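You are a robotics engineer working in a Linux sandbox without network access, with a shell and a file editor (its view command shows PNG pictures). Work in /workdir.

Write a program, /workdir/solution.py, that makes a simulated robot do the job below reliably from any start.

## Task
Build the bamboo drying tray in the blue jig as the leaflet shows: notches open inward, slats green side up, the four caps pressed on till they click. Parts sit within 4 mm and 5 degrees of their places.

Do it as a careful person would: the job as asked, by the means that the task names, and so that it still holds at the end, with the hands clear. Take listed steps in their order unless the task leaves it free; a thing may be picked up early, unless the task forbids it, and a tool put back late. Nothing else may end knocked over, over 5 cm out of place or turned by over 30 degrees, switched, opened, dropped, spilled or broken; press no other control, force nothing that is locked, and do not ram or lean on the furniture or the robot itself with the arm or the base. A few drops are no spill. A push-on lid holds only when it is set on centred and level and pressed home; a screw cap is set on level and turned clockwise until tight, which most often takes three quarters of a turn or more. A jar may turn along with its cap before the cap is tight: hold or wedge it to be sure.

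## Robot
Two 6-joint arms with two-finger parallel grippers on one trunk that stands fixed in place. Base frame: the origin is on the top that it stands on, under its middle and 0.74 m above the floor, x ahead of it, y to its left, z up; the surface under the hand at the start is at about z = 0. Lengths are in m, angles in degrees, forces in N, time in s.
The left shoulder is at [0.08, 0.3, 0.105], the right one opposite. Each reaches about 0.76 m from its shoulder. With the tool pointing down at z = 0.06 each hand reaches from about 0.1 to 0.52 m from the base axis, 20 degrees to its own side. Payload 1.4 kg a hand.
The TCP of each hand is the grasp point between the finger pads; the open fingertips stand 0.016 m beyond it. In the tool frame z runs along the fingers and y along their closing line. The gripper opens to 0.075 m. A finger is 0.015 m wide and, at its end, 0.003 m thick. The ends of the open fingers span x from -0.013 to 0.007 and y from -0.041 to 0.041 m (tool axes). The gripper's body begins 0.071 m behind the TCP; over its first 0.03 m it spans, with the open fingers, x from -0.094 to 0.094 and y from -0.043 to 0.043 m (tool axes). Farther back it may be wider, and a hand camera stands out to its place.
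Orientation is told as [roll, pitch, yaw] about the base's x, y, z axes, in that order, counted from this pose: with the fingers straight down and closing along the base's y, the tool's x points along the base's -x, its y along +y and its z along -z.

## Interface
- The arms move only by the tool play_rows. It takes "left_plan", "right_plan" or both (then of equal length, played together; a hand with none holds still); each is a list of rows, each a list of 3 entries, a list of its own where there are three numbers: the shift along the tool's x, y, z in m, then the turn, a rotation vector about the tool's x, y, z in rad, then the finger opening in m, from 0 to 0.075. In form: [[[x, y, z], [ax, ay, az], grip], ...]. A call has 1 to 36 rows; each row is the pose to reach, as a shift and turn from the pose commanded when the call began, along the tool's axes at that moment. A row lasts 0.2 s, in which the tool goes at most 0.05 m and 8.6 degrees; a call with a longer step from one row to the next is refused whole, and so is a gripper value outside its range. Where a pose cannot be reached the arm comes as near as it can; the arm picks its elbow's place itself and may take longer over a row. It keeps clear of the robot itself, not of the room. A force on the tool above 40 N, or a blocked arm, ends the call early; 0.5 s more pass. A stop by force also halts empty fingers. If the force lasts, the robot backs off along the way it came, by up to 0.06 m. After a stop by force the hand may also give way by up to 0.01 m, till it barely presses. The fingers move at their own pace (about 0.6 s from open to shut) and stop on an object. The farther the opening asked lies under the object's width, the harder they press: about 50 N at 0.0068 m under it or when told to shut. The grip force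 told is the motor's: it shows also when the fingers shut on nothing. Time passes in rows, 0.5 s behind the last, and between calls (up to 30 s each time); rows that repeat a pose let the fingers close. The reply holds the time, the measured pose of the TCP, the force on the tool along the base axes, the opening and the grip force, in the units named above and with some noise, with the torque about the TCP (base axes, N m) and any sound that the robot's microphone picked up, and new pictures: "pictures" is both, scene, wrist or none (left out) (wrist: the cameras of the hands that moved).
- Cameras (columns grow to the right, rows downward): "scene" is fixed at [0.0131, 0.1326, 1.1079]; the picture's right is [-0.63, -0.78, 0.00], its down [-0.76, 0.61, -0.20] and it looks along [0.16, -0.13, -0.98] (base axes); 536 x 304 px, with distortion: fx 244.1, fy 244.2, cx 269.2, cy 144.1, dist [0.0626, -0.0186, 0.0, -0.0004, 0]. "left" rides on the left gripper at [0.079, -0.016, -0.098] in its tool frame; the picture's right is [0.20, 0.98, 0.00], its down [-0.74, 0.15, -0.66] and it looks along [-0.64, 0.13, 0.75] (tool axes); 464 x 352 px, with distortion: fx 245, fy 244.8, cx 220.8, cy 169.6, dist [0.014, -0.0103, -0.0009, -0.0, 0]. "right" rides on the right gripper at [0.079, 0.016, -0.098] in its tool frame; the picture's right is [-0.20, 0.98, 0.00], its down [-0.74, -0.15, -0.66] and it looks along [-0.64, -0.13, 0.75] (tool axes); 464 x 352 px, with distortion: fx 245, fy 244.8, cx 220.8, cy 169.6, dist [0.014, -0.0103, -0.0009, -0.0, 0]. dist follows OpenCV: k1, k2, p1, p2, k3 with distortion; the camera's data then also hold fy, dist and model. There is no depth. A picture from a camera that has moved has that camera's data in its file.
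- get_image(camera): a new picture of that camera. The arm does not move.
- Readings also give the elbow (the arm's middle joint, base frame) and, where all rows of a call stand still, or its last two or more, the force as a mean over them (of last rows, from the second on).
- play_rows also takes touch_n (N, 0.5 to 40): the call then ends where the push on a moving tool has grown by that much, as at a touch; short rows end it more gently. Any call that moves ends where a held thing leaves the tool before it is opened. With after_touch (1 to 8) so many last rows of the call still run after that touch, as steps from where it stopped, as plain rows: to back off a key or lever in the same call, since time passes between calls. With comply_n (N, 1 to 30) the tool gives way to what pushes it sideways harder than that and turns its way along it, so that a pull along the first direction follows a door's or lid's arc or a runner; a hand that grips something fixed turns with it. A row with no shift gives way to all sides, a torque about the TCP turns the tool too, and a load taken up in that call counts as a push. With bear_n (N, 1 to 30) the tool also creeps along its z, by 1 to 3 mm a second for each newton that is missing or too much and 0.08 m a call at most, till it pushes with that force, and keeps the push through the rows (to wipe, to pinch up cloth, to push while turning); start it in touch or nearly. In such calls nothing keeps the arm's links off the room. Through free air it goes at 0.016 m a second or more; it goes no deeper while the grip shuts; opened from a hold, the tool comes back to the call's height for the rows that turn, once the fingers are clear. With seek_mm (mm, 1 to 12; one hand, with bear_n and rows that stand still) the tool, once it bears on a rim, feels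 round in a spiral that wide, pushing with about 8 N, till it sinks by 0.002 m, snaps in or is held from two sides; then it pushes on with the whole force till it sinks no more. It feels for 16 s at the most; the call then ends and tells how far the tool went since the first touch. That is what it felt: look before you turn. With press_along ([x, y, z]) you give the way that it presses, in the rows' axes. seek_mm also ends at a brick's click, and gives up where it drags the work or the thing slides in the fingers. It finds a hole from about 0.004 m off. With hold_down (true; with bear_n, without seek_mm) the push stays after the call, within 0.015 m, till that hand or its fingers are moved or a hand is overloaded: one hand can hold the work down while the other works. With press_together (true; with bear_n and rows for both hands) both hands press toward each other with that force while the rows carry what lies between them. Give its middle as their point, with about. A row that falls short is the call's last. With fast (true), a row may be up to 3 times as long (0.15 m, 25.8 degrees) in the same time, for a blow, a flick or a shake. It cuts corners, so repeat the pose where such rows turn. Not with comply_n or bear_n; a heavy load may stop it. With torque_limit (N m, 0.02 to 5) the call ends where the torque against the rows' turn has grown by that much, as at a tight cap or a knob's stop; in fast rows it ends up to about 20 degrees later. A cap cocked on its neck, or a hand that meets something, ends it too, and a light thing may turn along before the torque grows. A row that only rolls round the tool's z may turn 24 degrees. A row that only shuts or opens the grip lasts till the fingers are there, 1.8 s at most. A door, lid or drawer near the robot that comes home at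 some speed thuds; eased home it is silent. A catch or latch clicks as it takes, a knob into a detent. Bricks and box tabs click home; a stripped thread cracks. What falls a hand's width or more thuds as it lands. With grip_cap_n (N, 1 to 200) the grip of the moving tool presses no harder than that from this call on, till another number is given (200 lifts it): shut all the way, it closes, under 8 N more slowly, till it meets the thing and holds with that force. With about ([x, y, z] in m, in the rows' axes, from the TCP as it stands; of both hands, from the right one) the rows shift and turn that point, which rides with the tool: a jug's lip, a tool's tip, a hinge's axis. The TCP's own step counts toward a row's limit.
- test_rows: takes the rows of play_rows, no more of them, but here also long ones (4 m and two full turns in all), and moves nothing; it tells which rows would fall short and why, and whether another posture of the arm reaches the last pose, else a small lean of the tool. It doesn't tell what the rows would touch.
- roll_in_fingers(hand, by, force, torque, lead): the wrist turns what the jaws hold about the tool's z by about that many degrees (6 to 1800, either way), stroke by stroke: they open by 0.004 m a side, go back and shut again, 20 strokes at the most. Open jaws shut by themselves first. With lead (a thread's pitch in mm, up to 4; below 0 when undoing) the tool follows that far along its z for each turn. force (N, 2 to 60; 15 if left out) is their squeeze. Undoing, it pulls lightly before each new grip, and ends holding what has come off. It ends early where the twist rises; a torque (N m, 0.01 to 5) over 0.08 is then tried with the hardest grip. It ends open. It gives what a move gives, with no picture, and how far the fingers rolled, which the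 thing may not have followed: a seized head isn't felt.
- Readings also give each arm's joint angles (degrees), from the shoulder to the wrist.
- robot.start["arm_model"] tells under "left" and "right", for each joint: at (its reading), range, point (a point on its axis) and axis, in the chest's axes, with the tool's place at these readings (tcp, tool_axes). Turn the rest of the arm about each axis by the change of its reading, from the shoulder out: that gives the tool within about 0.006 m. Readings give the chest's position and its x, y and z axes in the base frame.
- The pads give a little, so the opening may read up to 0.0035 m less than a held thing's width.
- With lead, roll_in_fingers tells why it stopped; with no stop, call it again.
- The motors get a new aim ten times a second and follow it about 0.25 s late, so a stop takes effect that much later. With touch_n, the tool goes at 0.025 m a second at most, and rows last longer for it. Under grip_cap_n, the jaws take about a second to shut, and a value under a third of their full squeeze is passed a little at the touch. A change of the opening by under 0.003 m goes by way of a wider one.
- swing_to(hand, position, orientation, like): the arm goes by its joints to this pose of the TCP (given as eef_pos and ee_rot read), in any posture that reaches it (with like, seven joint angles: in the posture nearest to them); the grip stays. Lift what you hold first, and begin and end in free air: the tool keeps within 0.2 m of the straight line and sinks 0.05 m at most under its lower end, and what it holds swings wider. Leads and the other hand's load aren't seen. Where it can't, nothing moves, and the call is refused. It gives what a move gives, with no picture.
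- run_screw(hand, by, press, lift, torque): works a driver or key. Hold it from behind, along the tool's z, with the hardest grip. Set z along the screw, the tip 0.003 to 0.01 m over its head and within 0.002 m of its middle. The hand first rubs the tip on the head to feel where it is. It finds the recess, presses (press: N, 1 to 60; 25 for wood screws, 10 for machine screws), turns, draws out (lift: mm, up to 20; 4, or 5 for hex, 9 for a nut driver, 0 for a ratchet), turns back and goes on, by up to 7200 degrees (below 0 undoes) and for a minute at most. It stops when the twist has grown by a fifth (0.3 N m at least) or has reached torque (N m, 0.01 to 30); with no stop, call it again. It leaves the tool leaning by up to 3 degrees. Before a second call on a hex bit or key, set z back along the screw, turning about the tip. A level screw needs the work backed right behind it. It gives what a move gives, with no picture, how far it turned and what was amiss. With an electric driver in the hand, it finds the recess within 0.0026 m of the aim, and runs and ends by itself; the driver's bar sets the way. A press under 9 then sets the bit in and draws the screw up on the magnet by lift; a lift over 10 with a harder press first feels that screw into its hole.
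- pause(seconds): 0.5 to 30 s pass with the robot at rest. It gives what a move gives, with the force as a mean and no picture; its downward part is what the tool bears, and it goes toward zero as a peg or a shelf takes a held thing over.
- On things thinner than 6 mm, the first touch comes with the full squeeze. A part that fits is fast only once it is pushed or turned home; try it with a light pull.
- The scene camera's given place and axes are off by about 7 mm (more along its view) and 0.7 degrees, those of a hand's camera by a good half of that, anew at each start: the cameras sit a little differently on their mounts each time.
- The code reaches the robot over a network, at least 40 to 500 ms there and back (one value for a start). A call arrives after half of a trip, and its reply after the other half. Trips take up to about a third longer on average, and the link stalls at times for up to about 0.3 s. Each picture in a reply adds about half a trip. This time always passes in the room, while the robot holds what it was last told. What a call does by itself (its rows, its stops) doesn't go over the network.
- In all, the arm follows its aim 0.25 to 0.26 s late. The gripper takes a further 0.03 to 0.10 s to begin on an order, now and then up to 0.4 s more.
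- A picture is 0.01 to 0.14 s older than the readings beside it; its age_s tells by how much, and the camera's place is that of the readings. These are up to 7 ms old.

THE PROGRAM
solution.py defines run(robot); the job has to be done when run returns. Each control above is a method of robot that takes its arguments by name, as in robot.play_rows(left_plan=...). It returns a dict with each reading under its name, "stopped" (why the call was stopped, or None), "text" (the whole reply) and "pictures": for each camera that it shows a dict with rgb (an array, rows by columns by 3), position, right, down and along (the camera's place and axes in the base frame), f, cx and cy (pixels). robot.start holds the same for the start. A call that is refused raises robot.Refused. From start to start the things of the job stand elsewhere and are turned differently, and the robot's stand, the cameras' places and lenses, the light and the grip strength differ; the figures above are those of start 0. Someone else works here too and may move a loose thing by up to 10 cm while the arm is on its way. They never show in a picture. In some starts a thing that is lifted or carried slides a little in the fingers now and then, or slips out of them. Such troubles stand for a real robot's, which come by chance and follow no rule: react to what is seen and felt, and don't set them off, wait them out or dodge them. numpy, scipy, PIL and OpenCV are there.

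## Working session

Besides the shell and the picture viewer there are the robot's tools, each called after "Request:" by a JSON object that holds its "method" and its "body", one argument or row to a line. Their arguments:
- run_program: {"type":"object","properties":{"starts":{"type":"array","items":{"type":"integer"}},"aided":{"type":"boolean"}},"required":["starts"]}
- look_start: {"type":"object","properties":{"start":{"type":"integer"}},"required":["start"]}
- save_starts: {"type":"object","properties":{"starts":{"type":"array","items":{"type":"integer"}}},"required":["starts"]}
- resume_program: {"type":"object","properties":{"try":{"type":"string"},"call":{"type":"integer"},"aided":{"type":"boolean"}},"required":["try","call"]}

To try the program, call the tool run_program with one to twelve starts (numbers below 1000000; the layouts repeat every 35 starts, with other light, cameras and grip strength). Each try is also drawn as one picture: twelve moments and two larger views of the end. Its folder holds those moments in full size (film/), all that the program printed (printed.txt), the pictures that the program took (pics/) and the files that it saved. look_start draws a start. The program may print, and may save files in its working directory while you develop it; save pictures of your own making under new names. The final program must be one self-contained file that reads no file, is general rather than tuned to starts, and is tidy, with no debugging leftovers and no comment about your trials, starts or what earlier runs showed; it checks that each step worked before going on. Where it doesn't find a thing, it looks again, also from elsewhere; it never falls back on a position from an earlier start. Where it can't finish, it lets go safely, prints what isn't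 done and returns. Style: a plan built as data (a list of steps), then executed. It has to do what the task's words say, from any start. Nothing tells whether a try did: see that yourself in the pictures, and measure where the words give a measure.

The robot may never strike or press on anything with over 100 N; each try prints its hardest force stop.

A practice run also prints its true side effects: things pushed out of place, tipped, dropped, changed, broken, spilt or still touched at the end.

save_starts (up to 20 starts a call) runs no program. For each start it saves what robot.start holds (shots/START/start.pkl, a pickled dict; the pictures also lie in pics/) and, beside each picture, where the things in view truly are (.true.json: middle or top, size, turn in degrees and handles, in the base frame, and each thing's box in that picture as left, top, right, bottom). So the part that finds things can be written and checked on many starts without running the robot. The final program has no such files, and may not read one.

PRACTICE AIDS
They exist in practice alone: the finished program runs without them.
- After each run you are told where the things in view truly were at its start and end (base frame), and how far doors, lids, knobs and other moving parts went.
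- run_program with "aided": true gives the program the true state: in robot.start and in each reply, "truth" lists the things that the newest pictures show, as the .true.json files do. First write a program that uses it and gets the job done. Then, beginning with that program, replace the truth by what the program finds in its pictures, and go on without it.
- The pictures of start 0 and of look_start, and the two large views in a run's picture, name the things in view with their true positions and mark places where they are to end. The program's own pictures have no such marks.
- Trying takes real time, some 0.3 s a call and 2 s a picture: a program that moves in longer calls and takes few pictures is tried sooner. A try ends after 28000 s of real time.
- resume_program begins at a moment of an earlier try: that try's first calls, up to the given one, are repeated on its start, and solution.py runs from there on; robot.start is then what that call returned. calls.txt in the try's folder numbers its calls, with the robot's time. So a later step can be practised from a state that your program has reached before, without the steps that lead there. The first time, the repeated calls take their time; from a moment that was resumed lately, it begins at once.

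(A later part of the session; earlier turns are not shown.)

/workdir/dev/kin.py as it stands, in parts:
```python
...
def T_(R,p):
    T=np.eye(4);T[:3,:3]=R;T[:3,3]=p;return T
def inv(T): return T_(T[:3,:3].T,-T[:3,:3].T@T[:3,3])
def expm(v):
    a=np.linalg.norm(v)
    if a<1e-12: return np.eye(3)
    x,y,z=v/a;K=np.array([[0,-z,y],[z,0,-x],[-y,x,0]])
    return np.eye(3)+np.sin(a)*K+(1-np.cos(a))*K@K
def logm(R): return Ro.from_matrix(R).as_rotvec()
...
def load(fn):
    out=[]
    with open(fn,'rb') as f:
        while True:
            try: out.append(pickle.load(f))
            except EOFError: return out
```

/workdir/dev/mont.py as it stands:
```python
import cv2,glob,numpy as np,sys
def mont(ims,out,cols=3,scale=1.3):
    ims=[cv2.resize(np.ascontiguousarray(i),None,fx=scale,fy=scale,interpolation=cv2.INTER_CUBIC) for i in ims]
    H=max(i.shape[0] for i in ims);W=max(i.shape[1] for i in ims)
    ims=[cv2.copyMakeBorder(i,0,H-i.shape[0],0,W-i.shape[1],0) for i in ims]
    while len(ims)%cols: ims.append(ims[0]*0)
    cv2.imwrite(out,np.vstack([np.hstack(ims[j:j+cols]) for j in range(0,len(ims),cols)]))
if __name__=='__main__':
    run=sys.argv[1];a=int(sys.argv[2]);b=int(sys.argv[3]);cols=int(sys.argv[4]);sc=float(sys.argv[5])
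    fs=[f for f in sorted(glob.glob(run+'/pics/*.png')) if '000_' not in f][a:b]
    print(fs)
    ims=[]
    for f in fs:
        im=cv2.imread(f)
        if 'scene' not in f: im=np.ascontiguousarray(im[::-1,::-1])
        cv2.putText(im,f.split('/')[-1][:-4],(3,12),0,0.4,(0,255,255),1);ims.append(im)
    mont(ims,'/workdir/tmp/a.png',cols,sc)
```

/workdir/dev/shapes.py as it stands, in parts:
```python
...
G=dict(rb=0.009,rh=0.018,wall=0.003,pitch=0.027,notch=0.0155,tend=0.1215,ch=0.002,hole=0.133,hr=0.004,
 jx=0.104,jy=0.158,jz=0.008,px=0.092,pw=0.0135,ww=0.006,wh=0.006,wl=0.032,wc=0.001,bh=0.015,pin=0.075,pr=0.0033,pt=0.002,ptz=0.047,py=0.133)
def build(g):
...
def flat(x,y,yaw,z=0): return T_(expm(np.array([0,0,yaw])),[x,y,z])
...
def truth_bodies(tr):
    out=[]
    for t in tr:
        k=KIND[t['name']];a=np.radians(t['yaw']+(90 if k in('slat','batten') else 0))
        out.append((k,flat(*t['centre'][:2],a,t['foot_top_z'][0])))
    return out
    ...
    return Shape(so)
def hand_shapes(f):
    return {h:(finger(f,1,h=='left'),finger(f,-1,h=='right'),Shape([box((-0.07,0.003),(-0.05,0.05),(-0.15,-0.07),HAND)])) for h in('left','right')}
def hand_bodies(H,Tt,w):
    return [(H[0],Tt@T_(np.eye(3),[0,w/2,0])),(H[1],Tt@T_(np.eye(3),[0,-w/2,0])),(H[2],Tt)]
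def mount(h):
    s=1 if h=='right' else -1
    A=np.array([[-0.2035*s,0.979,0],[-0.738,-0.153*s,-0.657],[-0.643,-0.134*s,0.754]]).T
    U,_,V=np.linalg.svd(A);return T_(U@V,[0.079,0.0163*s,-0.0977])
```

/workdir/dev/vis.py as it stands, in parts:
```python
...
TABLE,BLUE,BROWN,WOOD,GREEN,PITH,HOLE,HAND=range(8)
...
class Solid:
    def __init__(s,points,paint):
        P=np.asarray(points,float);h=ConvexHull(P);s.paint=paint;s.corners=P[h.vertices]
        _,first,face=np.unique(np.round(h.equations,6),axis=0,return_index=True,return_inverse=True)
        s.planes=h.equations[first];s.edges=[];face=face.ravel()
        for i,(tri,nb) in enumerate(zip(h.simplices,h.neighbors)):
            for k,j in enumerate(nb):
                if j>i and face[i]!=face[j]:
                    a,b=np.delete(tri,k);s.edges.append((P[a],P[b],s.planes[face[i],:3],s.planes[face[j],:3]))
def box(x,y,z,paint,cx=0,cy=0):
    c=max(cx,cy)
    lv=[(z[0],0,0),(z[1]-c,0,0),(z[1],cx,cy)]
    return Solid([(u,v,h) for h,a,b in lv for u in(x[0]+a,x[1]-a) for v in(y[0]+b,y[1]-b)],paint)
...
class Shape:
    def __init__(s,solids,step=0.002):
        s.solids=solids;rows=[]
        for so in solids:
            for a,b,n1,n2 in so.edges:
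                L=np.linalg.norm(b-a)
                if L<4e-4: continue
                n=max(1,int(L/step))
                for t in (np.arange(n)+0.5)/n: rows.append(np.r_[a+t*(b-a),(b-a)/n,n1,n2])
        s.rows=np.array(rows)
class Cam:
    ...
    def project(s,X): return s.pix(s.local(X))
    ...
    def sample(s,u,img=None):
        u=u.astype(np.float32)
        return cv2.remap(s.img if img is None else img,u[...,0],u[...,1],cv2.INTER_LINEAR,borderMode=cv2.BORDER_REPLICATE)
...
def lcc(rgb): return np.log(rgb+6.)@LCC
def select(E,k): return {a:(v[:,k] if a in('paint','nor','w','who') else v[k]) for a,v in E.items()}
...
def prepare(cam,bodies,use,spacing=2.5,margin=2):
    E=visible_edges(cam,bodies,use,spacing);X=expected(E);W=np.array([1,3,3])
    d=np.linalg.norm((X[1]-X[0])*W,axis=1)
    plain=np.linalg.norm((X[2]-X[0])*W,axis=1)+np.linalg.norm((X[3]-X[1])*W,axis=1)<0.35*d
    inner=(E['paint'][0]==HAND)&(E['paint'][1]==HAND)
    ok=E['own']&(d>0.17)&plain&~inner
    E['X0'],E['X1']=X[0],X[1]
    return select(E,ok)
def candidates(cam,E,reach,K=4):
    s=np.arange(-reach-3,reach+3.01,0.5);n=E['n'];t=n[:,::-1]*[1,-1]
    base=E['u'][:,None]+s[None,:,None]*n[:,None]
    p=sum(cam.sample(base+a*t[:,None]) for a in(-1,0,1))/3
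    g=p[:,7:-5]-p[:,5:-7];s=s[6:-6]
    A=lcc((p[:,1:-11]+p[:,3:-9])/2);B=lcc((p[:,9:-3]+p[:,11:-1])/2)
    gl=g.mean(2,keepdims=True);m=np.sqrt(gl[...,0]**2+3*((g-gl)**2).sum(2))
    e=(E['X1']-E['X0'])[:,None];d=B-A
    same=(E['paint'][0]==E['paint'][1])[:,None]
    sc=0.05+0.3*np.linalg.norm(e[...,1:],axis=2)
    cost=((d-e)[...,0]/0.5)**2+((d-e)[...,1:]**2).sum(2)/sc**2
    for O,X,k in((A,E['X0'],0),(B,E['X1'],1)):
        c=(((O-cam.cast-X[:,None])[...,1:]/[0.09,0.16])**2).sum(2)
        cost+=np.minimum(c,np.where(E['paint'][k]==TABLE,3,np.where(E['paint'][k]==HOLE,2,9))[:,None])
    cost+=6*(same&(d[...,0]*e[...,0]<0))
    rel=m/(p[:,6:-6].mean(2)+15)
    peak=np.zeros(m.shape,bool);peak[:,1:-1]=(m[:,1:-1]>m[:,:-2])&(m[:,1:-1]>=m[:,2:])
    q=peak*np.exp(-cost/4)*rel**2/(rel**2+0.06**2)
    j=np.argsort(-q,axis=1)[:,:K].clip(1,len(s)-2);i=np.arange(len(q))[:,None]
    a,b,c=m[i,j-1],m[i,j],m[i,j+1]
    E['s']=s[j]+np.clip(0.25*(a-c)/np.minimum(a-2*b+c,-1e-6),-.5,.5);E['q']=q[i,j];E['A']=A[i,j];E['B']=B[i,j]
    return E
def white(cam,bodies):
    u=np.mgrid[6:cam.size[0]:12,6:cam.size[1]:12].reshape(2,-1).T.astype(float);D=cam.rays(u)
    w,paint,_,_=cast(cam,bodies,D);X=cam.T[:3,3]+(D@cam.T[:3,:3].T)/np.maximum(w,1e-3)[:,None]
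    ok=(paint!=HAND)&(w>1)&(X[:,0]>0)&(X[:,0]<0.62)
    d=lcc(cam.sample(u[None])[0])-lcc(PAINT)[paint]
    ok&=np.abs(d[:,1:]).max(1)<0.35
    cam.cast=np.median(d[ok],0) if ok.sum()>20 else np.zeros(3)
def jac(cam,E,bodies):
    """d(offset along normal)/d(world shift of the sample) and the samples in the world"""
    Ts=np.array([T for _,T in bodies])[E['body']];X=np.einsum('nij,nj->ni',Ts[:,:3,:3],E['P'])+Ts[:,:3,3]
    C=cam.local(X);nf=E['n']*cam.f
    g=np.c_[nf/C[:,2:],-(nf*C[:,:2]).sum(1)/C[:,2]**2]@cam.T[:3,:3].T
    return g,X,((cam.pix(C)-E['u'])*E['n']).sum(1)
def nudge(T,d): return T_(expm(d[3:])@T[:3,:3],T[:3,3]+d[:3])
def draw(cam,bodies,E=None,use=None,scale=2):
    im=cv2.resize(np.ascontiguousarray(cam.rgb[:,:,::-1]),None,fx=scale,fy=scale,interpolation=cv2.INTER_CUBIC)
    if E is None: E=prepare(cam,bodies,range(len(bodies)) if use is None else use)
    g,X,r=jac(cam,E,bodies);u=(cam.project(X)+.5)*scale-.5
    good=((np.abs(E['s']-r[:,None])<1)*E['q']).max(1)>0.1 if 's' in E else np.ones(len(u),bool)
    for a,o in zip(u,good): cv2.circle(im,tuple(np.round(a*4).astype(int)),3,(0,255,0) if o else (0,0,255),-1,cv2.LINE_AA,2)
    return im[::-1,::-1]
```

View /workdir/tmp/a.png

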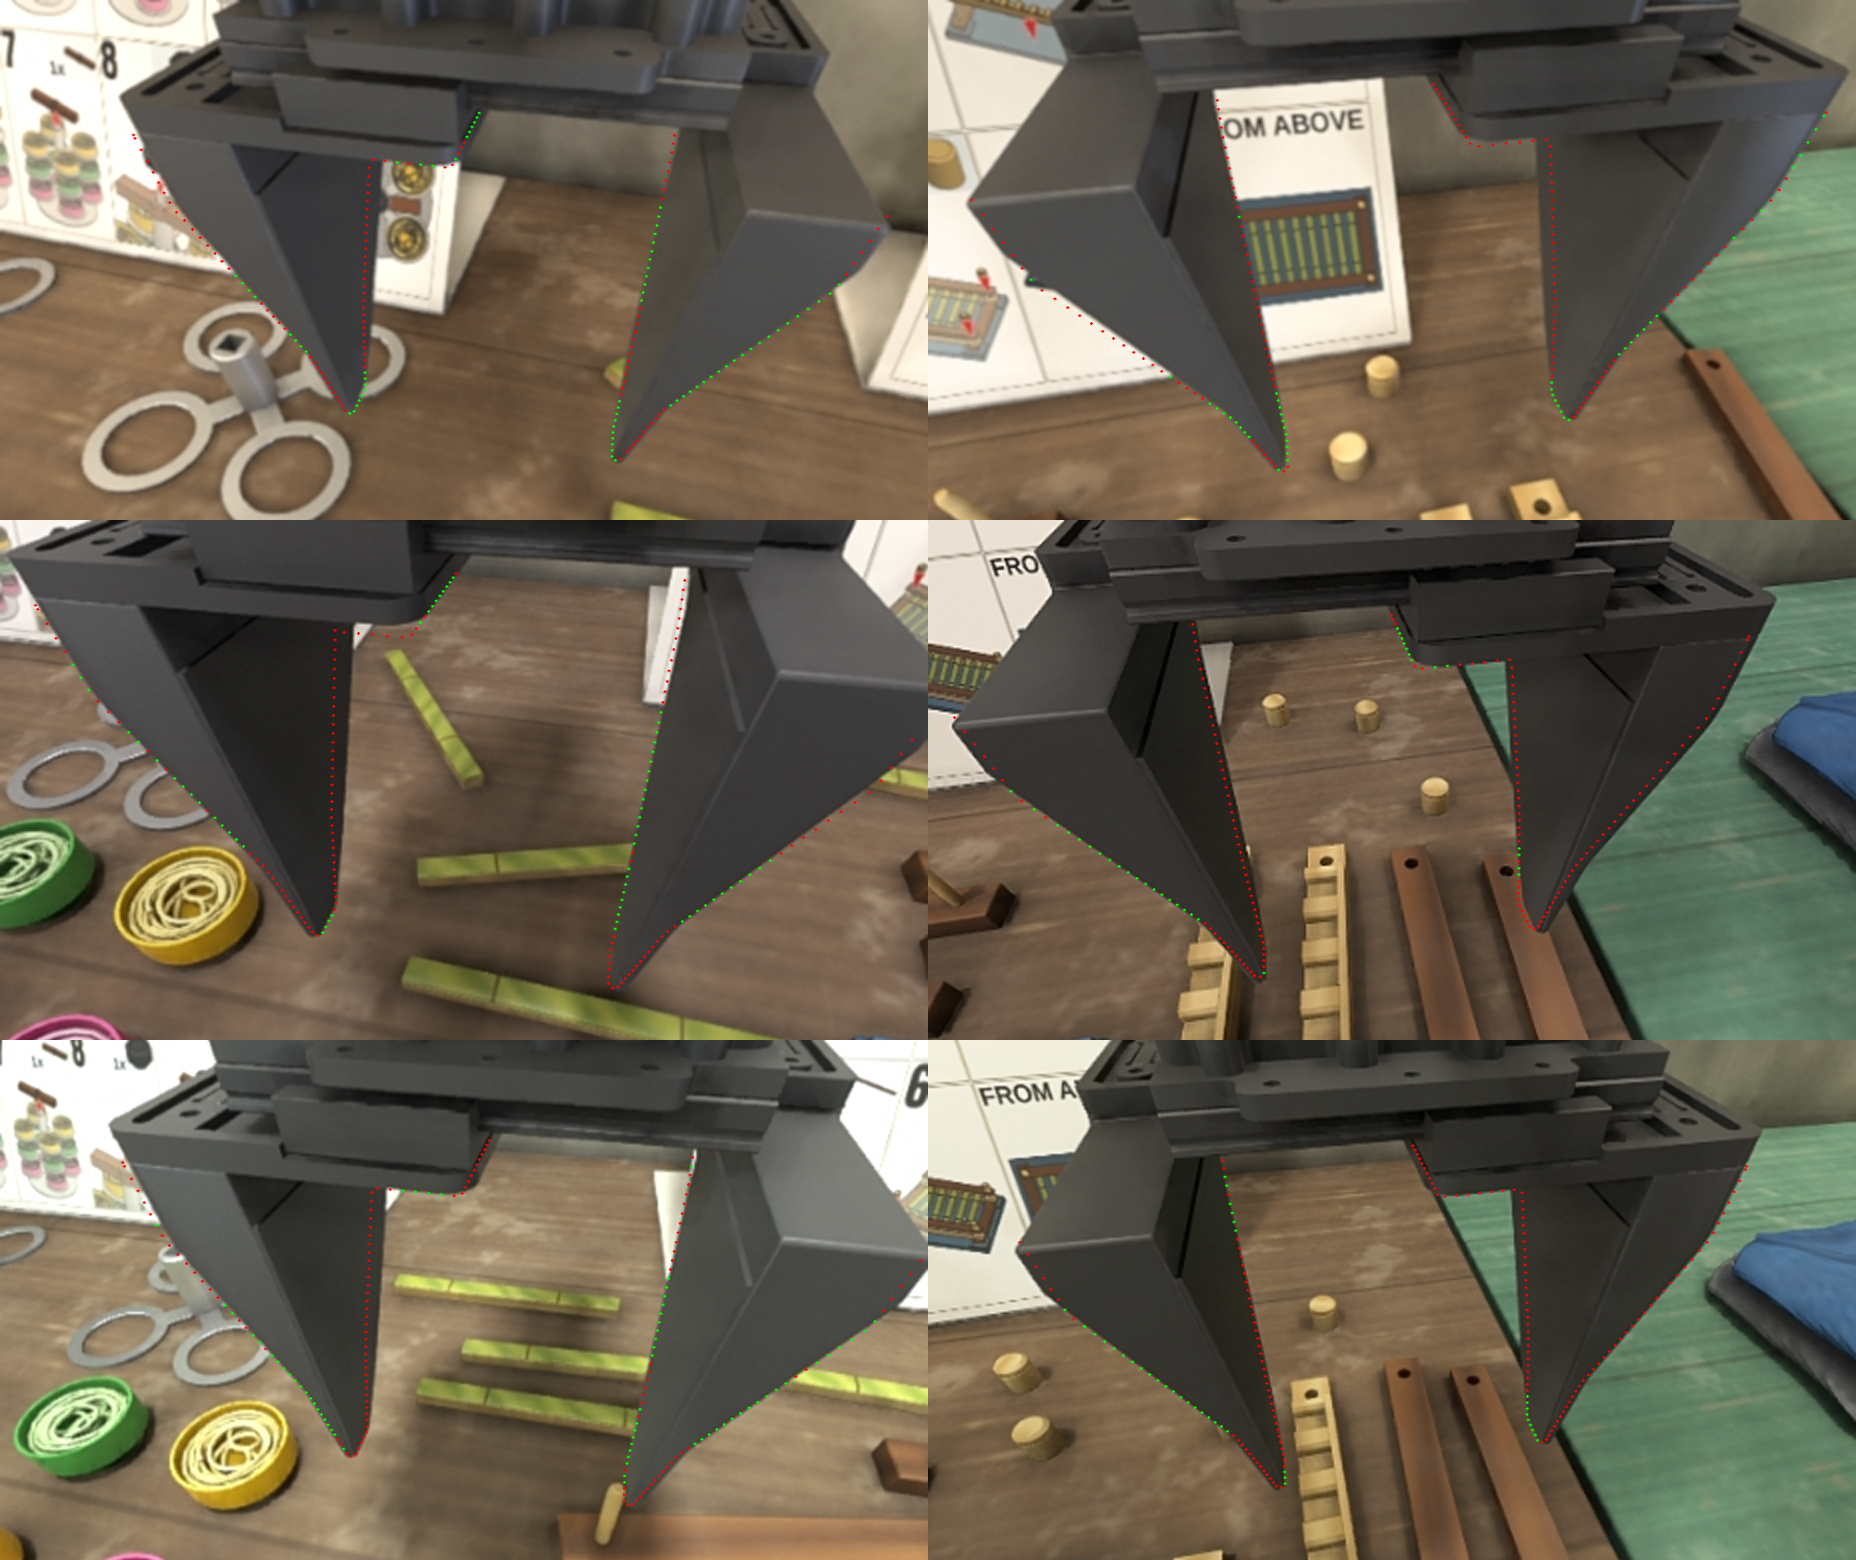

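```bash
cd /workdir/dev; python3 - <<'E'
s=open('vis.py').read()
s=s.replace("s.corners=P[h.vertices]","s.corners=P[h.vertices];s.P=P;s.ab=[]")
s=s.replace("a,b=np.delete(tri,k);","a,b=np.delete(tri,k);s.ab.append((a,b));")
s=s.replace("""        s.solids=solids;rows=[]
        for so in solids:
            for a,b,n1,n2 in so.edges:""","""        s.solids=solids;rows=[];src=[];s.V=np.vstack([so.P for so in solids]);off=np.cumsum([0]+[len(so.P) for so in solids])
        for so,o in zip(solids,off):
            for (a,b,n1,n2),ab in zip(so.edges,so.ab):""")
s=s.replace("rows.append(np.r_[a+t*(b-a),(b-a)/n,n1,n2])","rows.append(np.r_[a+t*(b-a),(b-a)/n,n1,n2]);src.append((o+ab[0],o+ab[1],t))")
s=s.replace("s.rows=np.array(rows)","s.rows=np.array(rows);s.src=np.array(src)")
s+='''
def dshape(sh,others,eps):
    a,b,t=sh.src[:,0].astype(int),sh.src[:,1].astype(int),sh.src[:,2:]
    out=[]
    for o in others:
        dV=(o.V-sh.V)/eps;out.append(dV[a]*(1-t)+dV[b]*t)
    return np.stack(out,-1)
def soft(E,r,sig):
    d=E['s']-r[:,None];p=E['q']*np.exp(-.5*(d/np.reshape(sig,(-1,1)))**2)/np.reshape(sig,(-1,1));tot=p.sum(1)
    return (p*d).sum(1)/(tot+1e-12),tot/(tot+0.03)
'''
open('vis.py','w').write(s)
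s=open('shapes.py').read()
a=s.index('F=dict(');b=s.index('def hand_shapes')
s=s[:a]+'''F=dict(xr=0.007,xr2=0.007,xr3=0.007,zt=0.0165,xt=-0.003,t0=0.002,zk=-0.008,tk=0.0068,xk=-0.016,zu=-0.048,tu=0.0245,xu=-0.043,xv=-0.06,tv=0.0245,py=0.034,pz=-0.0625,px=0.007,i0=0.,i1=0.,i2=0.)
def finger(f,s,plate):
    lv=[(f['zt'],f['xr'],f['xt'],f['i0'],f['t0']),(f['zk'],f['xr2'],f['xk'],f['i1'],f['tk']),(f['zu'],f['xr3'],f['xu'],f['i2'],f['tu']),(-0.063,f['xr3'],f['xv'],f['i2'],f['tv'])]
    so=[Solid([(x,s*y,z) for z,xr,xf,i,t in lv[k:k+2] for x in(xr,xf) for y in(i,t)],HAND) for k in range(3)]
    if plate: so.append(box((-0.02,f['px']),sorted((-s*f['py'],s*0.0255)),(-0.085,f['pz']),HAND))
    else: so.append(box((-0.09,-0.0),sorted((s*0.002,s*0.0255)),(-0.085,-0.0625),HAND))
    return Shape(so)
'''+s[b:s.index('def mount')]+'''def mount(h):
    s=1 if h=='right' else -1
    A=np.array([[-0.203*s,0.9792,0],[-0.7386,-0.1531*s,-0.6566],[-0.6429,-0.1333*s,0.7543]]).T
    U,_,V=np.linalg.svd(A);return T_(U@V,[0.0786,0.0163*s,-0.0974])
'''
open('shapes.py','w').write(s)
E
cat > cal2.py <<'E'
from kin import *
from shapes import *
from mont import mont
import json
def fit_hand(cam,h,w,H):
    Tt=cam.T@inv(mount(h));cam.cast=np.zeros(3);d=np.zeros(3)
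    for reach,sigs in((30,(14,10,8,6,4,3,2)),(6,(2,1.5,1)),(3,(1,.7,.7))):
        B=hand_bodies(H,Tt@T_(np.eye(3),d),w);white(cam,B)
        E=prepare(cam,B,(0,1));E=select(E,E['P'][:,2]>-0.0628);E=candidates(cam,E,reach)
        for sig in sigs:
            B=hand_bodies(H,Tt@T_(np.eye(3),d),w);g,X,r=jac(cam,E,B);e,wt=soft(E,r,sig);Jm=g@Tt[:3,:3]
            d=d+np.linalg.solve(Jm.T*wt@Jm+np.eye(3)/0.003**2,Jm.T@(wt*e)-d/0.003**2)
    return d,B,E
if __name__=='__main__':
    f=dict(F);HS=hand_shapes(f);groups=[]
    for i in range(35):
        st=pickle.load(open(f'../shots/{i}/start.pkl','rb'))
        for h in HS: groups.append((h,[(Cam(st['pictures'][h]),.075)]))
    for s in (1,4,13):
        P=[r for n,k,r in load(f'../runs/006_start{s}/log.pkl') if n=='play_rows']
        for h,Q in(('right',P[:7]),('left',P[7:])): groups.append((h,[(Cam(r['pictures'][h]),r[h+'_gripper_width']) for r in Q]))
    D=[np.r_[fit_hand(g[0][0],h,.075,HS[h])[0],0,0,0] for h,g in groups]
    keys=[k for k in f if k not in('i0',)];n=len(keys);Pi=np.diag(1/np.array([.004]*3+[.007]*3)**2)
    for it,sig in enumerate((3,2,2,1.5,1,1,.7,.7)):
        HS=hand_shapes(f);O=[hand_shapes({**f,k:f[k]+1e-5}) for k in keys]
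        DS={h:[dshape(HS[h][j],[o[h][j] for o in O],1e-5) for j in(0,1)] for h in HS}
        S=np.eye(n)/0.003**2;b=np.zeros(n);back=[];res=[]
        for (h,g),d in zip(groups,D):
            H=np.zeros((6+n,6+n));v=np.zeros(6+n)
            for cam,w in g:
                Tt=cam.T@inv(mount(h))@T_(expm(d[3:]),d[:3]);B=hand_bodies(HS[h],Tt,w);white(cam,B)
                E=prepare(cam,B,(0,1));E=select(E,E['P'][:,2]>-0.0629);E=candidates(cam,E,6)
                gr,X,r=jac(cam,E,B);e,wt=soft(E,r,sig);gl=gr@Tt[:3,:3];Xl=(X-Tt[:3,3])@Tt[:3,:3]
                ds=np.array([DS[h][b_][r_] for b_,r_ in zip(E['body'],E['row'])])
                Jm=np.c_[gl,np.cross(Xl,gl),np.einsum('ni,nik->nk',gl,ds)];wt=wt*0.2
                H+=Jm.T*wt@Jm;v+=Jm.T@(wt*e);res.append((np.sqrt((wt*e*e).sum()/wt.sum()),wt.mean()*5))
            H[:6,:6]+=Pi;v[:6]-=Pi@d;Ai=np.linalg.inv(H[:6,:6]);back.append((Ai,H[:6,6:],v[:6]))
            S+=H[6:,6:]-H[6:,:6]@Ai@H[:6,6:];b+=v[6:]-H[6:,:6]@Ai@v[:6]
        x=np.linalg.solve(S,b)
        for k,a in zip(keys,x): f[k]+=a
        for d,(Ai,Hx,v) in zip(D,back): d+=Ai@(v-Hx@x)
        print(np.mean(res,0),{k:round(float(v)*1000,1) for k,v in f.items()})
    D=np.array(D);print(D.mean(0),D.std(0));print((D[-6:]*[1e3,1e3,1e3,57,57,57]).round(2))
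    pickle.dump((f,D[-6:]),open('finger.pkl','wb'))
    ims=[]
    for gi,j in((-1,0),(-1,3),(-2,4),(-4,5)):
        h,g=groups[gi];cam,w=g[j];d=D[gi];B=hand_bodies(HS[h],cam.T@inv(mount(h))@T_(expm(d[3:]),d[:3]),w)
        ims.append(draw(cam,B,candidates(cam,prepare(cam,B,(0,1,2)),3))[:520])
    mont(ims,'../tmp/a.png',2,1)
E
time python3 cal2.py
```

```text
[1.5190376  0.41310198] {'xr': 6.3, 'xr2': 7.4, 'xr3': 5.8, 'zt': 15.8, 'xt': -4.3, 't0': 2.2, 'zk': -11.2, 'tk': 6.8, 'xk': -24.5, 'zu': -49.2, 'tu': 24.2, 'xu': -49.3, 'xv': -60.2, 'tv': 24.3, 'py': 34.0, 'pz': -62.4, 'px': 5.6, 'i0': 0.0, 'i1': 0.0, 'i2': 0.3}
[0.95153986 0.47142062] {'xr': 6.2, 'xr2': 7.6, 'xr3': 5.7, 'zt': 15.7, 'xt': -5.5, 't0': 2.5, 'zk': -12.3, 'tk': 6.7, 'xk': -28.3, 'zu': -50.1, 'tu': 24.3, 'xu': -54.3, 'xv': -60.6, 'tv': 24.3, 'py': 34.3, 'pz': -62.8, 'px': 6.0, 'i0': 0.0, 'i1': 0.3, 'i2': 1.0}
[0.81571757 0.47893591] {'xr': 6.1, 'xr2': 7.7, 'xr3': 5.6, 'zt': 15.7, 'xt': -6.0, 't0': 2.5, 'zk': -12.6, 'tk': 6.7, 'xk': -29.5, 'zu': -50.6, 'tu': 24.4, 'xu': -58.0, 'xv': -60.8, 'tv': 24.3, 'py': 34.4, 'pz': -63.0, 'px': 6.0, 'i0': 0.0, 'i1': 0.5, 'i2': 1.5}
[0.67179805 0.50344335] {'xr': 6.1, 'xr2': 7.5, 'xr3': 5.3, 'zt': 15.8, 'xt': -6.2, 't0': 2.6, 'zk': -12.6, 'tk': 6.7, 'xk': -29.8, 'zu': -50.7, 'tu': 24.7, 'xu': -60.6, 'xv': -60.8, 'tv': 24.4, 'py': 34.4, 'pz': -63.0, 'px': 6.0, 'i0': 0.0, 'i1': 0.6, 'i2': 2.1}
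[0.5403105  0.54551555] {'xr': 6.0, 'xr2': 7.2, 'xr3': 5.0, 'zt': 15.8, 'xt': -6.3, 't0': 2.7, 'zk': -12.2, 'tk': 6.9, 'xk': -30.0, 'zu': -50.7, 'tu': 25.0, 'xu': -62.5, 'xv': -60.9, 'tv': 24.6, 'py': 34.4, 'pz': -63.0, 'px': 6.0, 'i0': 0.0, 'i1': 0.7, 'i2': 2.6}
[0.49666904 0.54993846] {'xr': 6.0, 'xr2': 7.1, 'xr3': 4.7, 'zt': 15.9, 'xt': -6.3, 't0': 2.7, 'zk': -12.1, 'tk': 6.9, 'xk': -29.9, 'zu': -50.7, 'tu': 25.2, 'xu': -63.6, 'xv': -60.9, 'tv': 24.7, 'py': 34.4, 'pz': -63.0, 'px': 6.0, 'i0': 0.0, 'i1': 0.7, 'i2': 2.9}
[0.42550583 0.58029736] {'xr': 6.0, 'xr2': 6.8, 'xr3': 4.5, 'zt': 15.9, 'xt': -6.3, 't0': 2.8, 'zk': -11.8, 'tk': 7.1, 'xk': -30.0, 'zu': -50.6, 'tu': 25.4, 'xu': -64.0, 'xv': -60.9, 'tv': 24.7, 'py': 34.4, 'pz': -63.0, 'px': 6.0, 'i0': 0.0, 'i1': 0.7, 'i2': 3.1}
[0.4012365  0.58030449] {'xr': 5.9, 'xr2': 6.7, 'xr3': 4.4, 'zt': 15.9, 'xt': -6.3, 't0': 2.8, 'zk': -11.6, 'tk': 7.1, 'xk': -30.0, 'zu': -50.5, 'tu': 25.5, 'xu': -64.2, 'xv': -60.9, 'tv': 24.7, 'py': 34.4, 'pz': -63.0, 'px': 6.0, 'i0': 0.0, 'i1': 0.8, 'i2': 3.1}
[-1.23521973e-05  3.28886460e-04  6.68986898e-06  1.11909791e-03
  1.24752463e-04 -3.01589528e-04] [0.00356855 0.00235755 0.00397893 0.00281841 0.00174252 0.00226591]
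[[ 1.23  3.38  0.11  0.11  0.16  0.23]
 [ 9.35  3.4  -7.34 -0.16  0.2  -0.4 ]
 [-1.84  3.27  0.8   0.24  0.17  0.37]
 [-0.47  2.13 -0.29 -0.05  0.02 -0.2 ]
 [ 2.23 -0.92 -0.6   0.2   0.1   0.34]
 [-1.43  1.89  4.87 -0.   -0.01 -0.21]]
real	0m47.229s
user	0m45.159s
sys	0m0.906s
```

View /workdir/tmp/a.png

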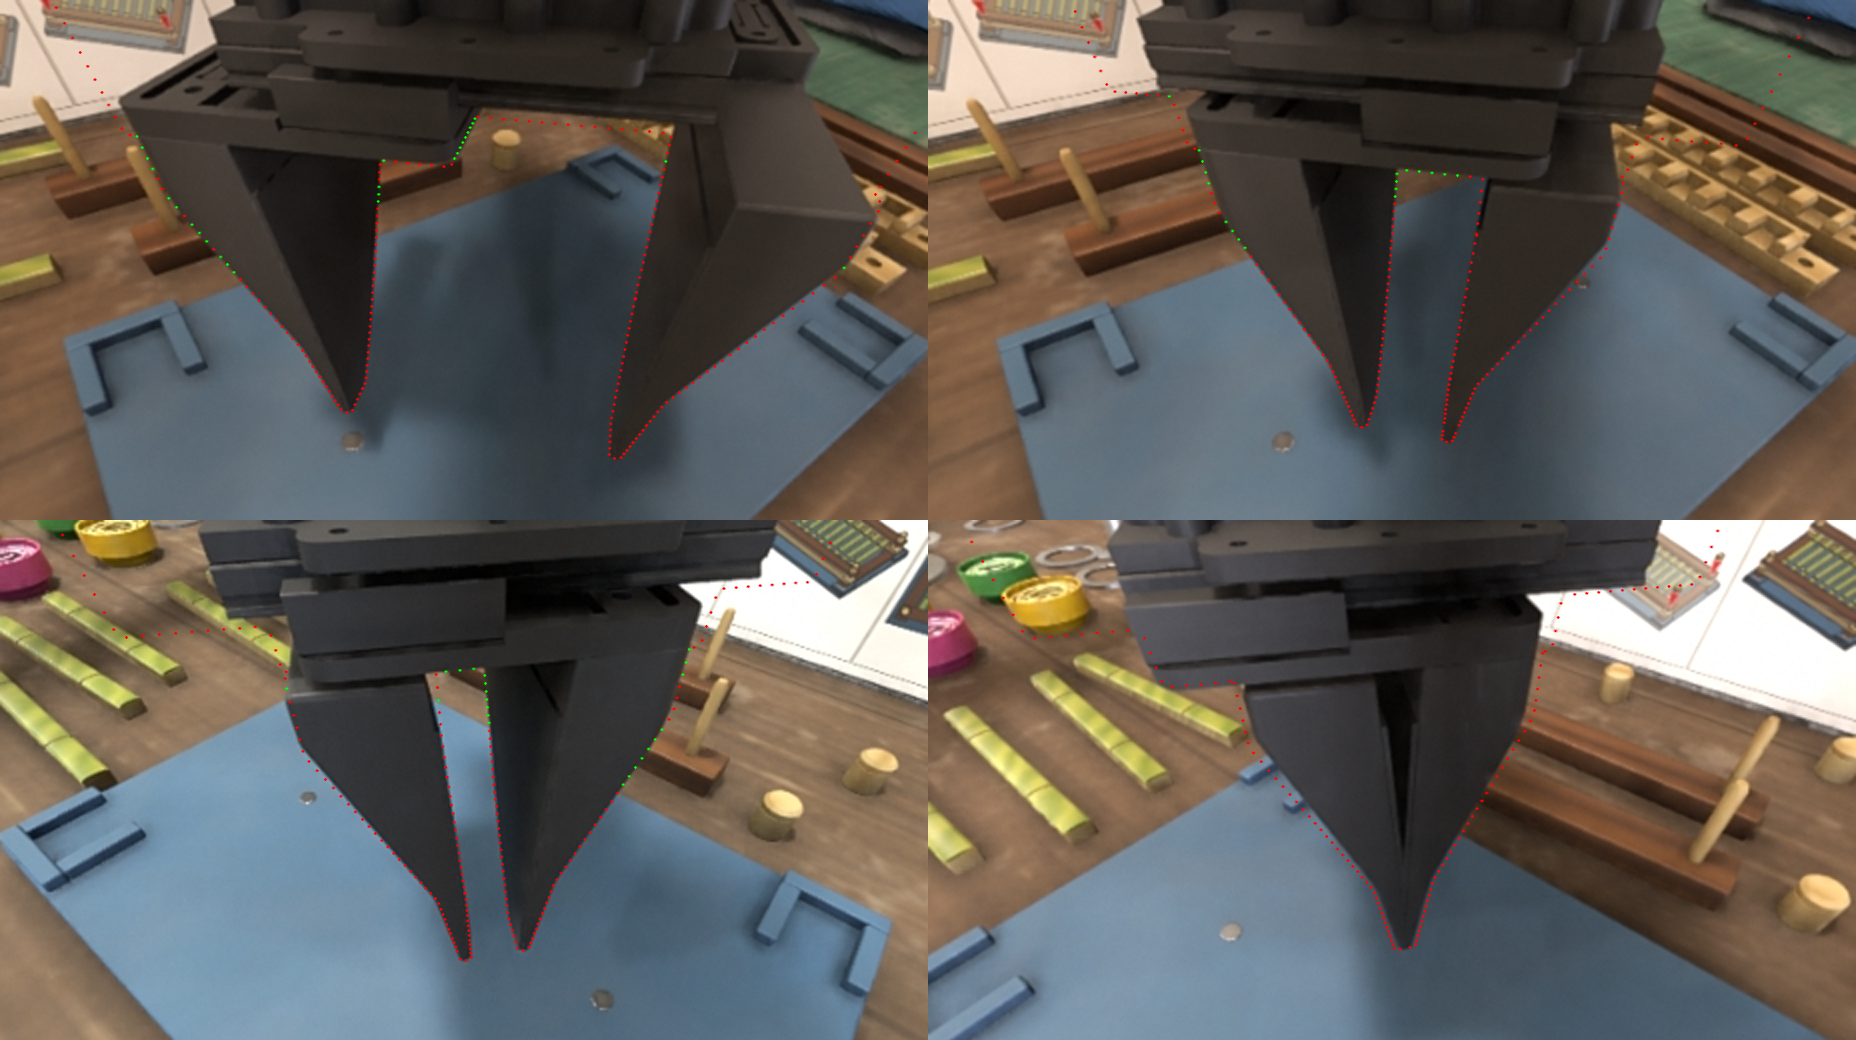

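```bash
cd /workdir/dev; python3 - <<'E'
s=open('vis.py').read()
s=s.replace("""    for O,X,k in((A""","""    hand=(E['paint'][:2]==HAND).any(0)
    cost[hand]=(np.minimum(d[...,0]*np.sign(e[...,0])-0.3,0)[hand]/0.3)**2
    for O,X,k in((A""")
s=s.replace("cost+=np.minimum(c,np.where(E['paint'][k]==TABLE,3,","cost+=np.minimum(c,np.where(E['paint'][k]==TABLE,3*~hand,")
open('vis.py','w').write(s)
s=open('shapes.py').read()
a=s.index('F=dict(');b=s.index('def finger')
s=s[:a]+"F={k:v/1000 for k,v in {'xr': 5.9, 'xr2': 6.7, 'xr3': 4.4, 'zt': 15.9, 'xt': -6.3, 't0': 2.8, 'zk': -11.6, 'tk': 7.1, 'xk': -30.0, 'zu': -50.5, 'tu': 25.5, 'xu': -64.2, 'xv': -80, 'tv': 24.7, 'py': 34.4, 'pz': -63.0, 'px': 6.0, 'i0': 0.0, 'i1': 0.8, 'i2': 3.1}.items()}\n"+s[b:]
s=s.replace("box((-0.07,0.003),(-0.05,0.05),(-0.15,-0.07),HAND)","box((-0.07,0.002),(-0.042,0.042),(-0.15,-0.0705),HAND)")
open('shapes.py','w').write(s)
s=open('cal2.py').read()
s=s.replace("if k not in('i0',)","if k not in('xv',)").replace("(3,2,2,1.5,1,1,.7,.7)","(2,2,1.5,1,1,1,1,1,.7,.7,.7,.7)").replace("white(cam,B)\n                E=","cam.cast=np.zeros(3)\n                E=").replace(">-0.0629)",">-0.0635)")
s=s.replace("        print(np.mean(res,0)","        if it%4==3:print(np.mean(res,0)")
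open('cal2.py','w').write(s)
E
time python3 cal2.py
```

```text
[0.57541569 0.89832058] {'xr': 6.5, 'xr2': 7.7, 'xr3': 5.4, 'zt': 13.9, 'xt': -5.7, 't0': 2.5, 'zk': -14.1, 'tk': 6.7, 'xk': -29.6, 'zu': -53.5, 'tu': 25.1, 'xu': -65.3, 'xv': -80.0, 'tv': 24.4, 'py': 33.9, 'pz': -63.3, 'px': 4.2, 'i0': -0.3, 'i1': 0.6, 'i2': 3.1}
[0.50467333 0.90078943] {'xr': 6.5, 'xr2': 7.5, 'xr3': 5.0, 'zt': 13.6, 'xt': -5.7, 't0': 2.4, 'zk': -14.1, 'tk': 6.7, 'xk': -29.6, 'zu': -53.8, 'tu': 25.5, 'xu': -65.7, 'xv': -80.0, 'tv': 24.5, 'py': 34.2, 'pz': -63.5, 'px': 4.3, 'i0': -0.3, 'i1': 0.6, 'i2': 3.2}
[0.4176817  0.89457085] {'xr': 6.5, 'xr2': 7.0, 'xr3': 5.1, 'zt': 13.9, 'xt': -5.7, 't0': 2.4, 'zk': -13.0, 'tk': 6.9, 'xk': -29.4, 'zu': -54.2, 'tu': 25.8, 'xu': -66.9, 'xv': -80.0, 'tv': 24.1, 'py': 34.2, 'pz': -63.5, 'px': 4.3, 'i0': -0.3, 'i1': 0.6, 'i2': 3.4}
[ 5.14271880e-05  3.27930043e-04  1.04458305e-03  1.44205918e-03
  1.59350969e-04 -1.74510835e-04] [0.00357511 0.00234752 0.00408128 0.00294254 0.00244432 0.00261631]
[[ 1.35  3.43  1.08  0.04  0.3   0.22]
 [ 9.64  3.23 -7.05  0.27  0.56 -0.25]
 [-1.91  3.27  2.3   0.27  0.11  0.38]
 [-0.31  1.99  0.48  0.17  0.41 -0.27]
 [ 2.36 -0.77  0.19  0.22  0.08  0.44]
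 [-1.31  1.79  5.58  0.28  0.25 -0.2 ]]
real	1m7.813s
user	1m5.100s
sys	0m0.667s
```

View /workdir/tmp/a.png

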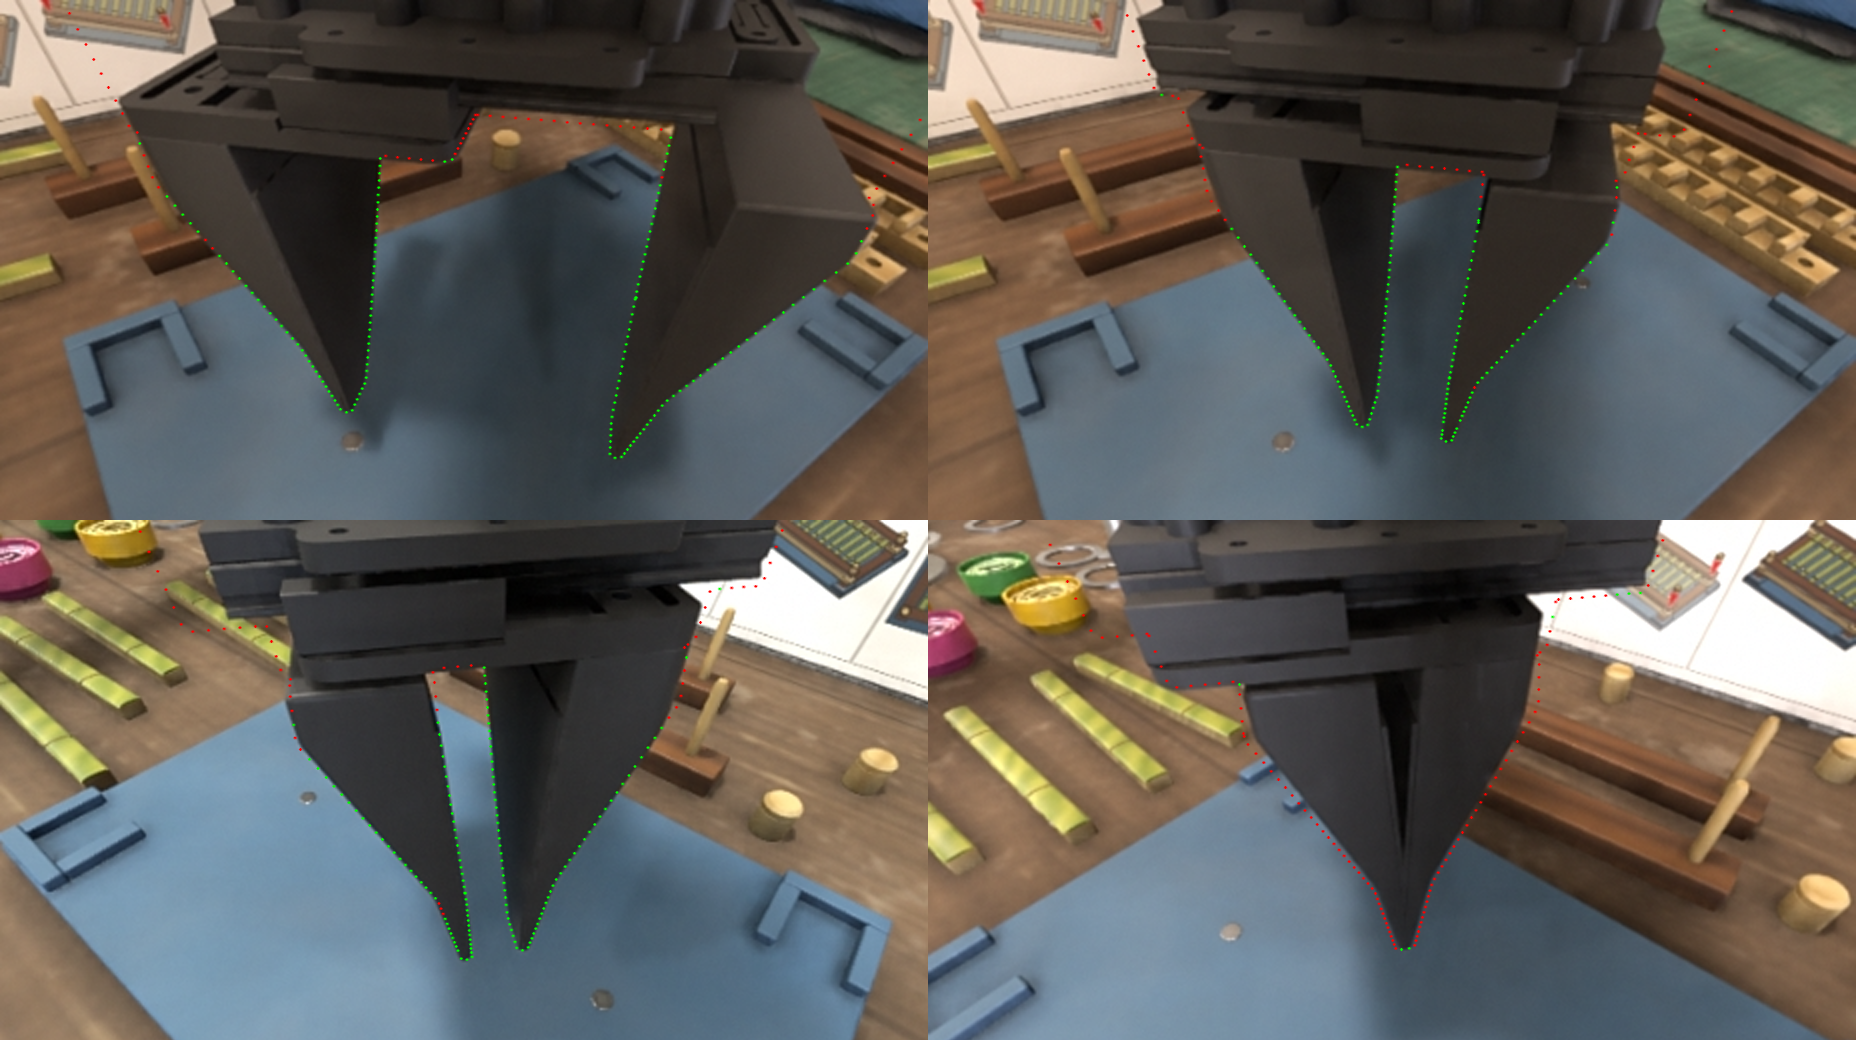

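```bash
cd /workdir/dev; python3 - <<'E'
s=open('shapes.py').read()
a=s.index('F={');b=s.index('def finger')
s=s[:a]+"F={k:v/1000 for k,v in {'xr': 6.5, 'xr2': 7.0, 'xr3': 5.1, 'zt': 14.9, 'xt': -5.7, 't0': 2.4, 'zk': -12.0, 'tk': 6.9, 'xk': -29.4, 'zu': -53.2, 'tu': 25.8, 'xu': -66.9, 'xv': -80.0, 'tv': 24.5, 'py': 34.2, 'pz': -62.3, 'px': 5.0, 'i0': -0.3, 'i1': 0.6, 'i2': 3.4}.items()}\n"+s[b:]
s=s.replace("jx=0.104,jy=0.158,jz=0.008,px=0.092,pw=0.0135,ww=0.006,wh=0.006,wl=0.032","jx=0.102,jy=0.156,jz=0.008,px=0.0915,pw=0.013,ww=0.008,wh=0.006,wl=0.032").replace("(-0.15,-0.0705)","(-0.15,-0.069)")
open('shapes.py','w').write(s)
E
cat > cal3.py <<'E'
from kin import *
from shapes import *
from cal2 import fit_hand
from mont import mont
import sys
def jig_guess(cam):
    X,Y=np.meshgrid(np.arange(0.1,0.6,0.002),np.arange(-0.6,0.3,0.002),indexing='ij')
    o=lcc(cam.sample(cam.project(np.dstack([X,Y,X*0+0.008]))))
    m=((o[...,2]<-0.22)&(o[...,1]<-0.12)).astype(np.uint8);n,l,st,_=cv2.connectedComponentsWithStats(m)
    k=1+st[1:,4].argmax();(x,y),(a,b),t=cv2.minAreaRect(np.c_[X[l==k],Y[l==k]].astype(np.float32))
    t=(t+45)%90-45;print('jig',x,y,a,b,t);return flat(x,y,np.radians(t))
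def fit_cam(cam,h,w,hand,HS,bodies,stages=((26,(12,9,7,5,4,3,2)),(8,(3,2,1.5,1)),(3,(1,.7)))):
    Pi=np.diag(1/np.array([.008]*3+[.04]*3)**2)
    for reach,sigs in stages:
        B=bodies+hand_bodies(HS[h],cam.T@hand,w);white(cam,B)
        E=prepare(cam,B,range(len(bodies)),3);E=select(E,(E['paint']!=HAND).all(0)&(E['z']<0.45))
        if len(E['u'])<20: return None
        E=candidates(cam,E,reach,6)
        for sig in sigs:
            g,X,r=jac(cam,E,B);e,wt=soft(E,r,sig);Jm=-np.c_[g,np.cross(X-cam.T[:3,3],g)];wt=wt*0.2/sig**2
            d=np.r_[cam.T[:3,3]-cam.read[:3,3],logm(cam.T[:3,:3]@cam.read[:3,:3].T)]
            cam.T=nudge(cam.T,np.linalg.solve(Jm.T*wt@Jm+Pi,Jm.T@(wt*e)-Pi@d))
    return (wt*sig**2*5).mean()
if __name__=='__main__':
    S=build(G);HS=hand_shapes(F);data={}
    for s in (1,4,13):
        L=load(f'../runs/006_start{s}/log.pkl');st=L[0][2]
        tb=[('jig',jig_guess(Cam(st['pictures']['scene'])))]+truth_bodies(st['truth'])
        hand={}
        P=[r for n,k,r in L if n=='play_rows']
        for h,r in(('right',P[0]),('left',P[7])): hand[h]=inv(mount(h))@T_(np.eye(3),fit_hand(Cam(r['pictures'][h]),h,.075,HS[h])[0])
        views=[];last=None
        for n,k,r in L[1:]:
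            if n=='swing_to': prev=last;last=r
            if n=='get_image' and k['camera']!='scene' and len(views)<72:
                h=k['camera'];cam=Cam(r['pictures'][h]);sc=fit_cam(cam,h,.075,hand[h],HS,[(S[a],T) for a,T in tb])
                views.append(dict(h=h,cam=cam,score=sc,r={a:b for a,b in last.items() if a.startswith(h)},prev=None if prev is None else prev[h+'_joint angles']))
        print(np.round([v['score'] or 0 for v in views],2))
        data[s]=dict(tb=tb,hand=hand,views=views,start=st)
    pickle.dump(data,open('cal3.pkl','wb'))
    d=data[13];ims=[]
    for v in d['views'][2::12]:
        cam=v['cam'];B=[(S[a],T) for a,T in d['tb']];n=len(B);B+=hand_bodies(HS[v['h']],cam.T@d['hand'][v['h']],.075)
        ims.append(draw(cam,B,candidates(cam,prepare(cam,B,range(n)),3)))
    mont(ims,'../tmp/a.png',2,0.9)
E
time python3 cal3.py
```

```text
jig 0.33592161536216736 -0.021506890654563904 0.3022303879261017 0.19768103957176208 -0.42757415771484375
[0.64 0.37 0.6  0.4  0.39 0.47 0.43 0.43 0.58 0.6  0.61 0.66 0.54 0.59
 0.59 0.65 0.68 0.58 0.58 0.5  0.31 0.42 0.37 0.73 0.54 0.58 0.63 0.55
 0.64 0.39 0.63 0.58 0.6  0.51 0.51 0.52 0.64 0.28 0.29 0.53 0.42 0.46
 0.48 0.64 0.66 0.64 0.46 0.36 0.56 0.62 0.26 0.35 0.75 0.31 0.31 0.47
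 0.6  0.52 0.69 0.61 0.49 0.59 0.74 0.57 0.57 0.39 0.28 0.59 0.54 0.27
 0.76 0.71]
jig 0.30023589730262756 -0.07487204670906067 0.21978279948234558 0.33237403631210327 0.7161614298820496
[0.22 0.23 0.72 0.6  0.6  0.46 0.51 0.33 0.28 0.68 0.47 0.47 0.55 0.42
 0.46 0.61 0.51 0.17 0.47 0.36 0.54 0.53 0.23 0.39 0.48 0.58 0.6  0.54
 0.57 0.58 0.56 0.49 0.43 0.56 0.61 0.6  0.53 0.8  0.44 0.68 0.47 0.77
 0.58 0.58 0.36 0.37 0.62 0.57 0.69 0.57 0.29 0.53 0.45 0.57 0.81 0.63
 0.36 0.62 0.67 0.48 0.51 0.62 0.61 0.57 0.49 0.69 0.56 0.51 0.67 0.61
 0.6  0.46]
jig 0.3687689006328583 -0.03214149922132492 0.1363534778356552 0.24128448963165283 1.4144154787063599
[0.5  0.62 0.25 0.14 0.52 0.21 0.5  0.3  0.17 0.25 0.6  0.33 0.17 0.36
 0.66 0.29 0.4  0.12 0.12 0.6  0.6  0.14 0.47 0.56 0.11 0.5  0.37 0.38
 0.15 0.29 0.68 0.61 0.49 0.57 0.57 0.31 0.46 0.45 0.57 0.68 0.55 0.3
 0.37 0.74 0.64 0.57 0.61 0.3  0.5  0.21 0.62 0.19 0.24 0.62 0.5  0.37
 0.34 0.29 0.23 0.65 0.39 0.27 0.68 0.54 0.28 0.58 0.21 0.4  0.53 0.67
 0.52 0.56]
real	1m13.012s
user	1m9.844s
sys	0m5.150s
```

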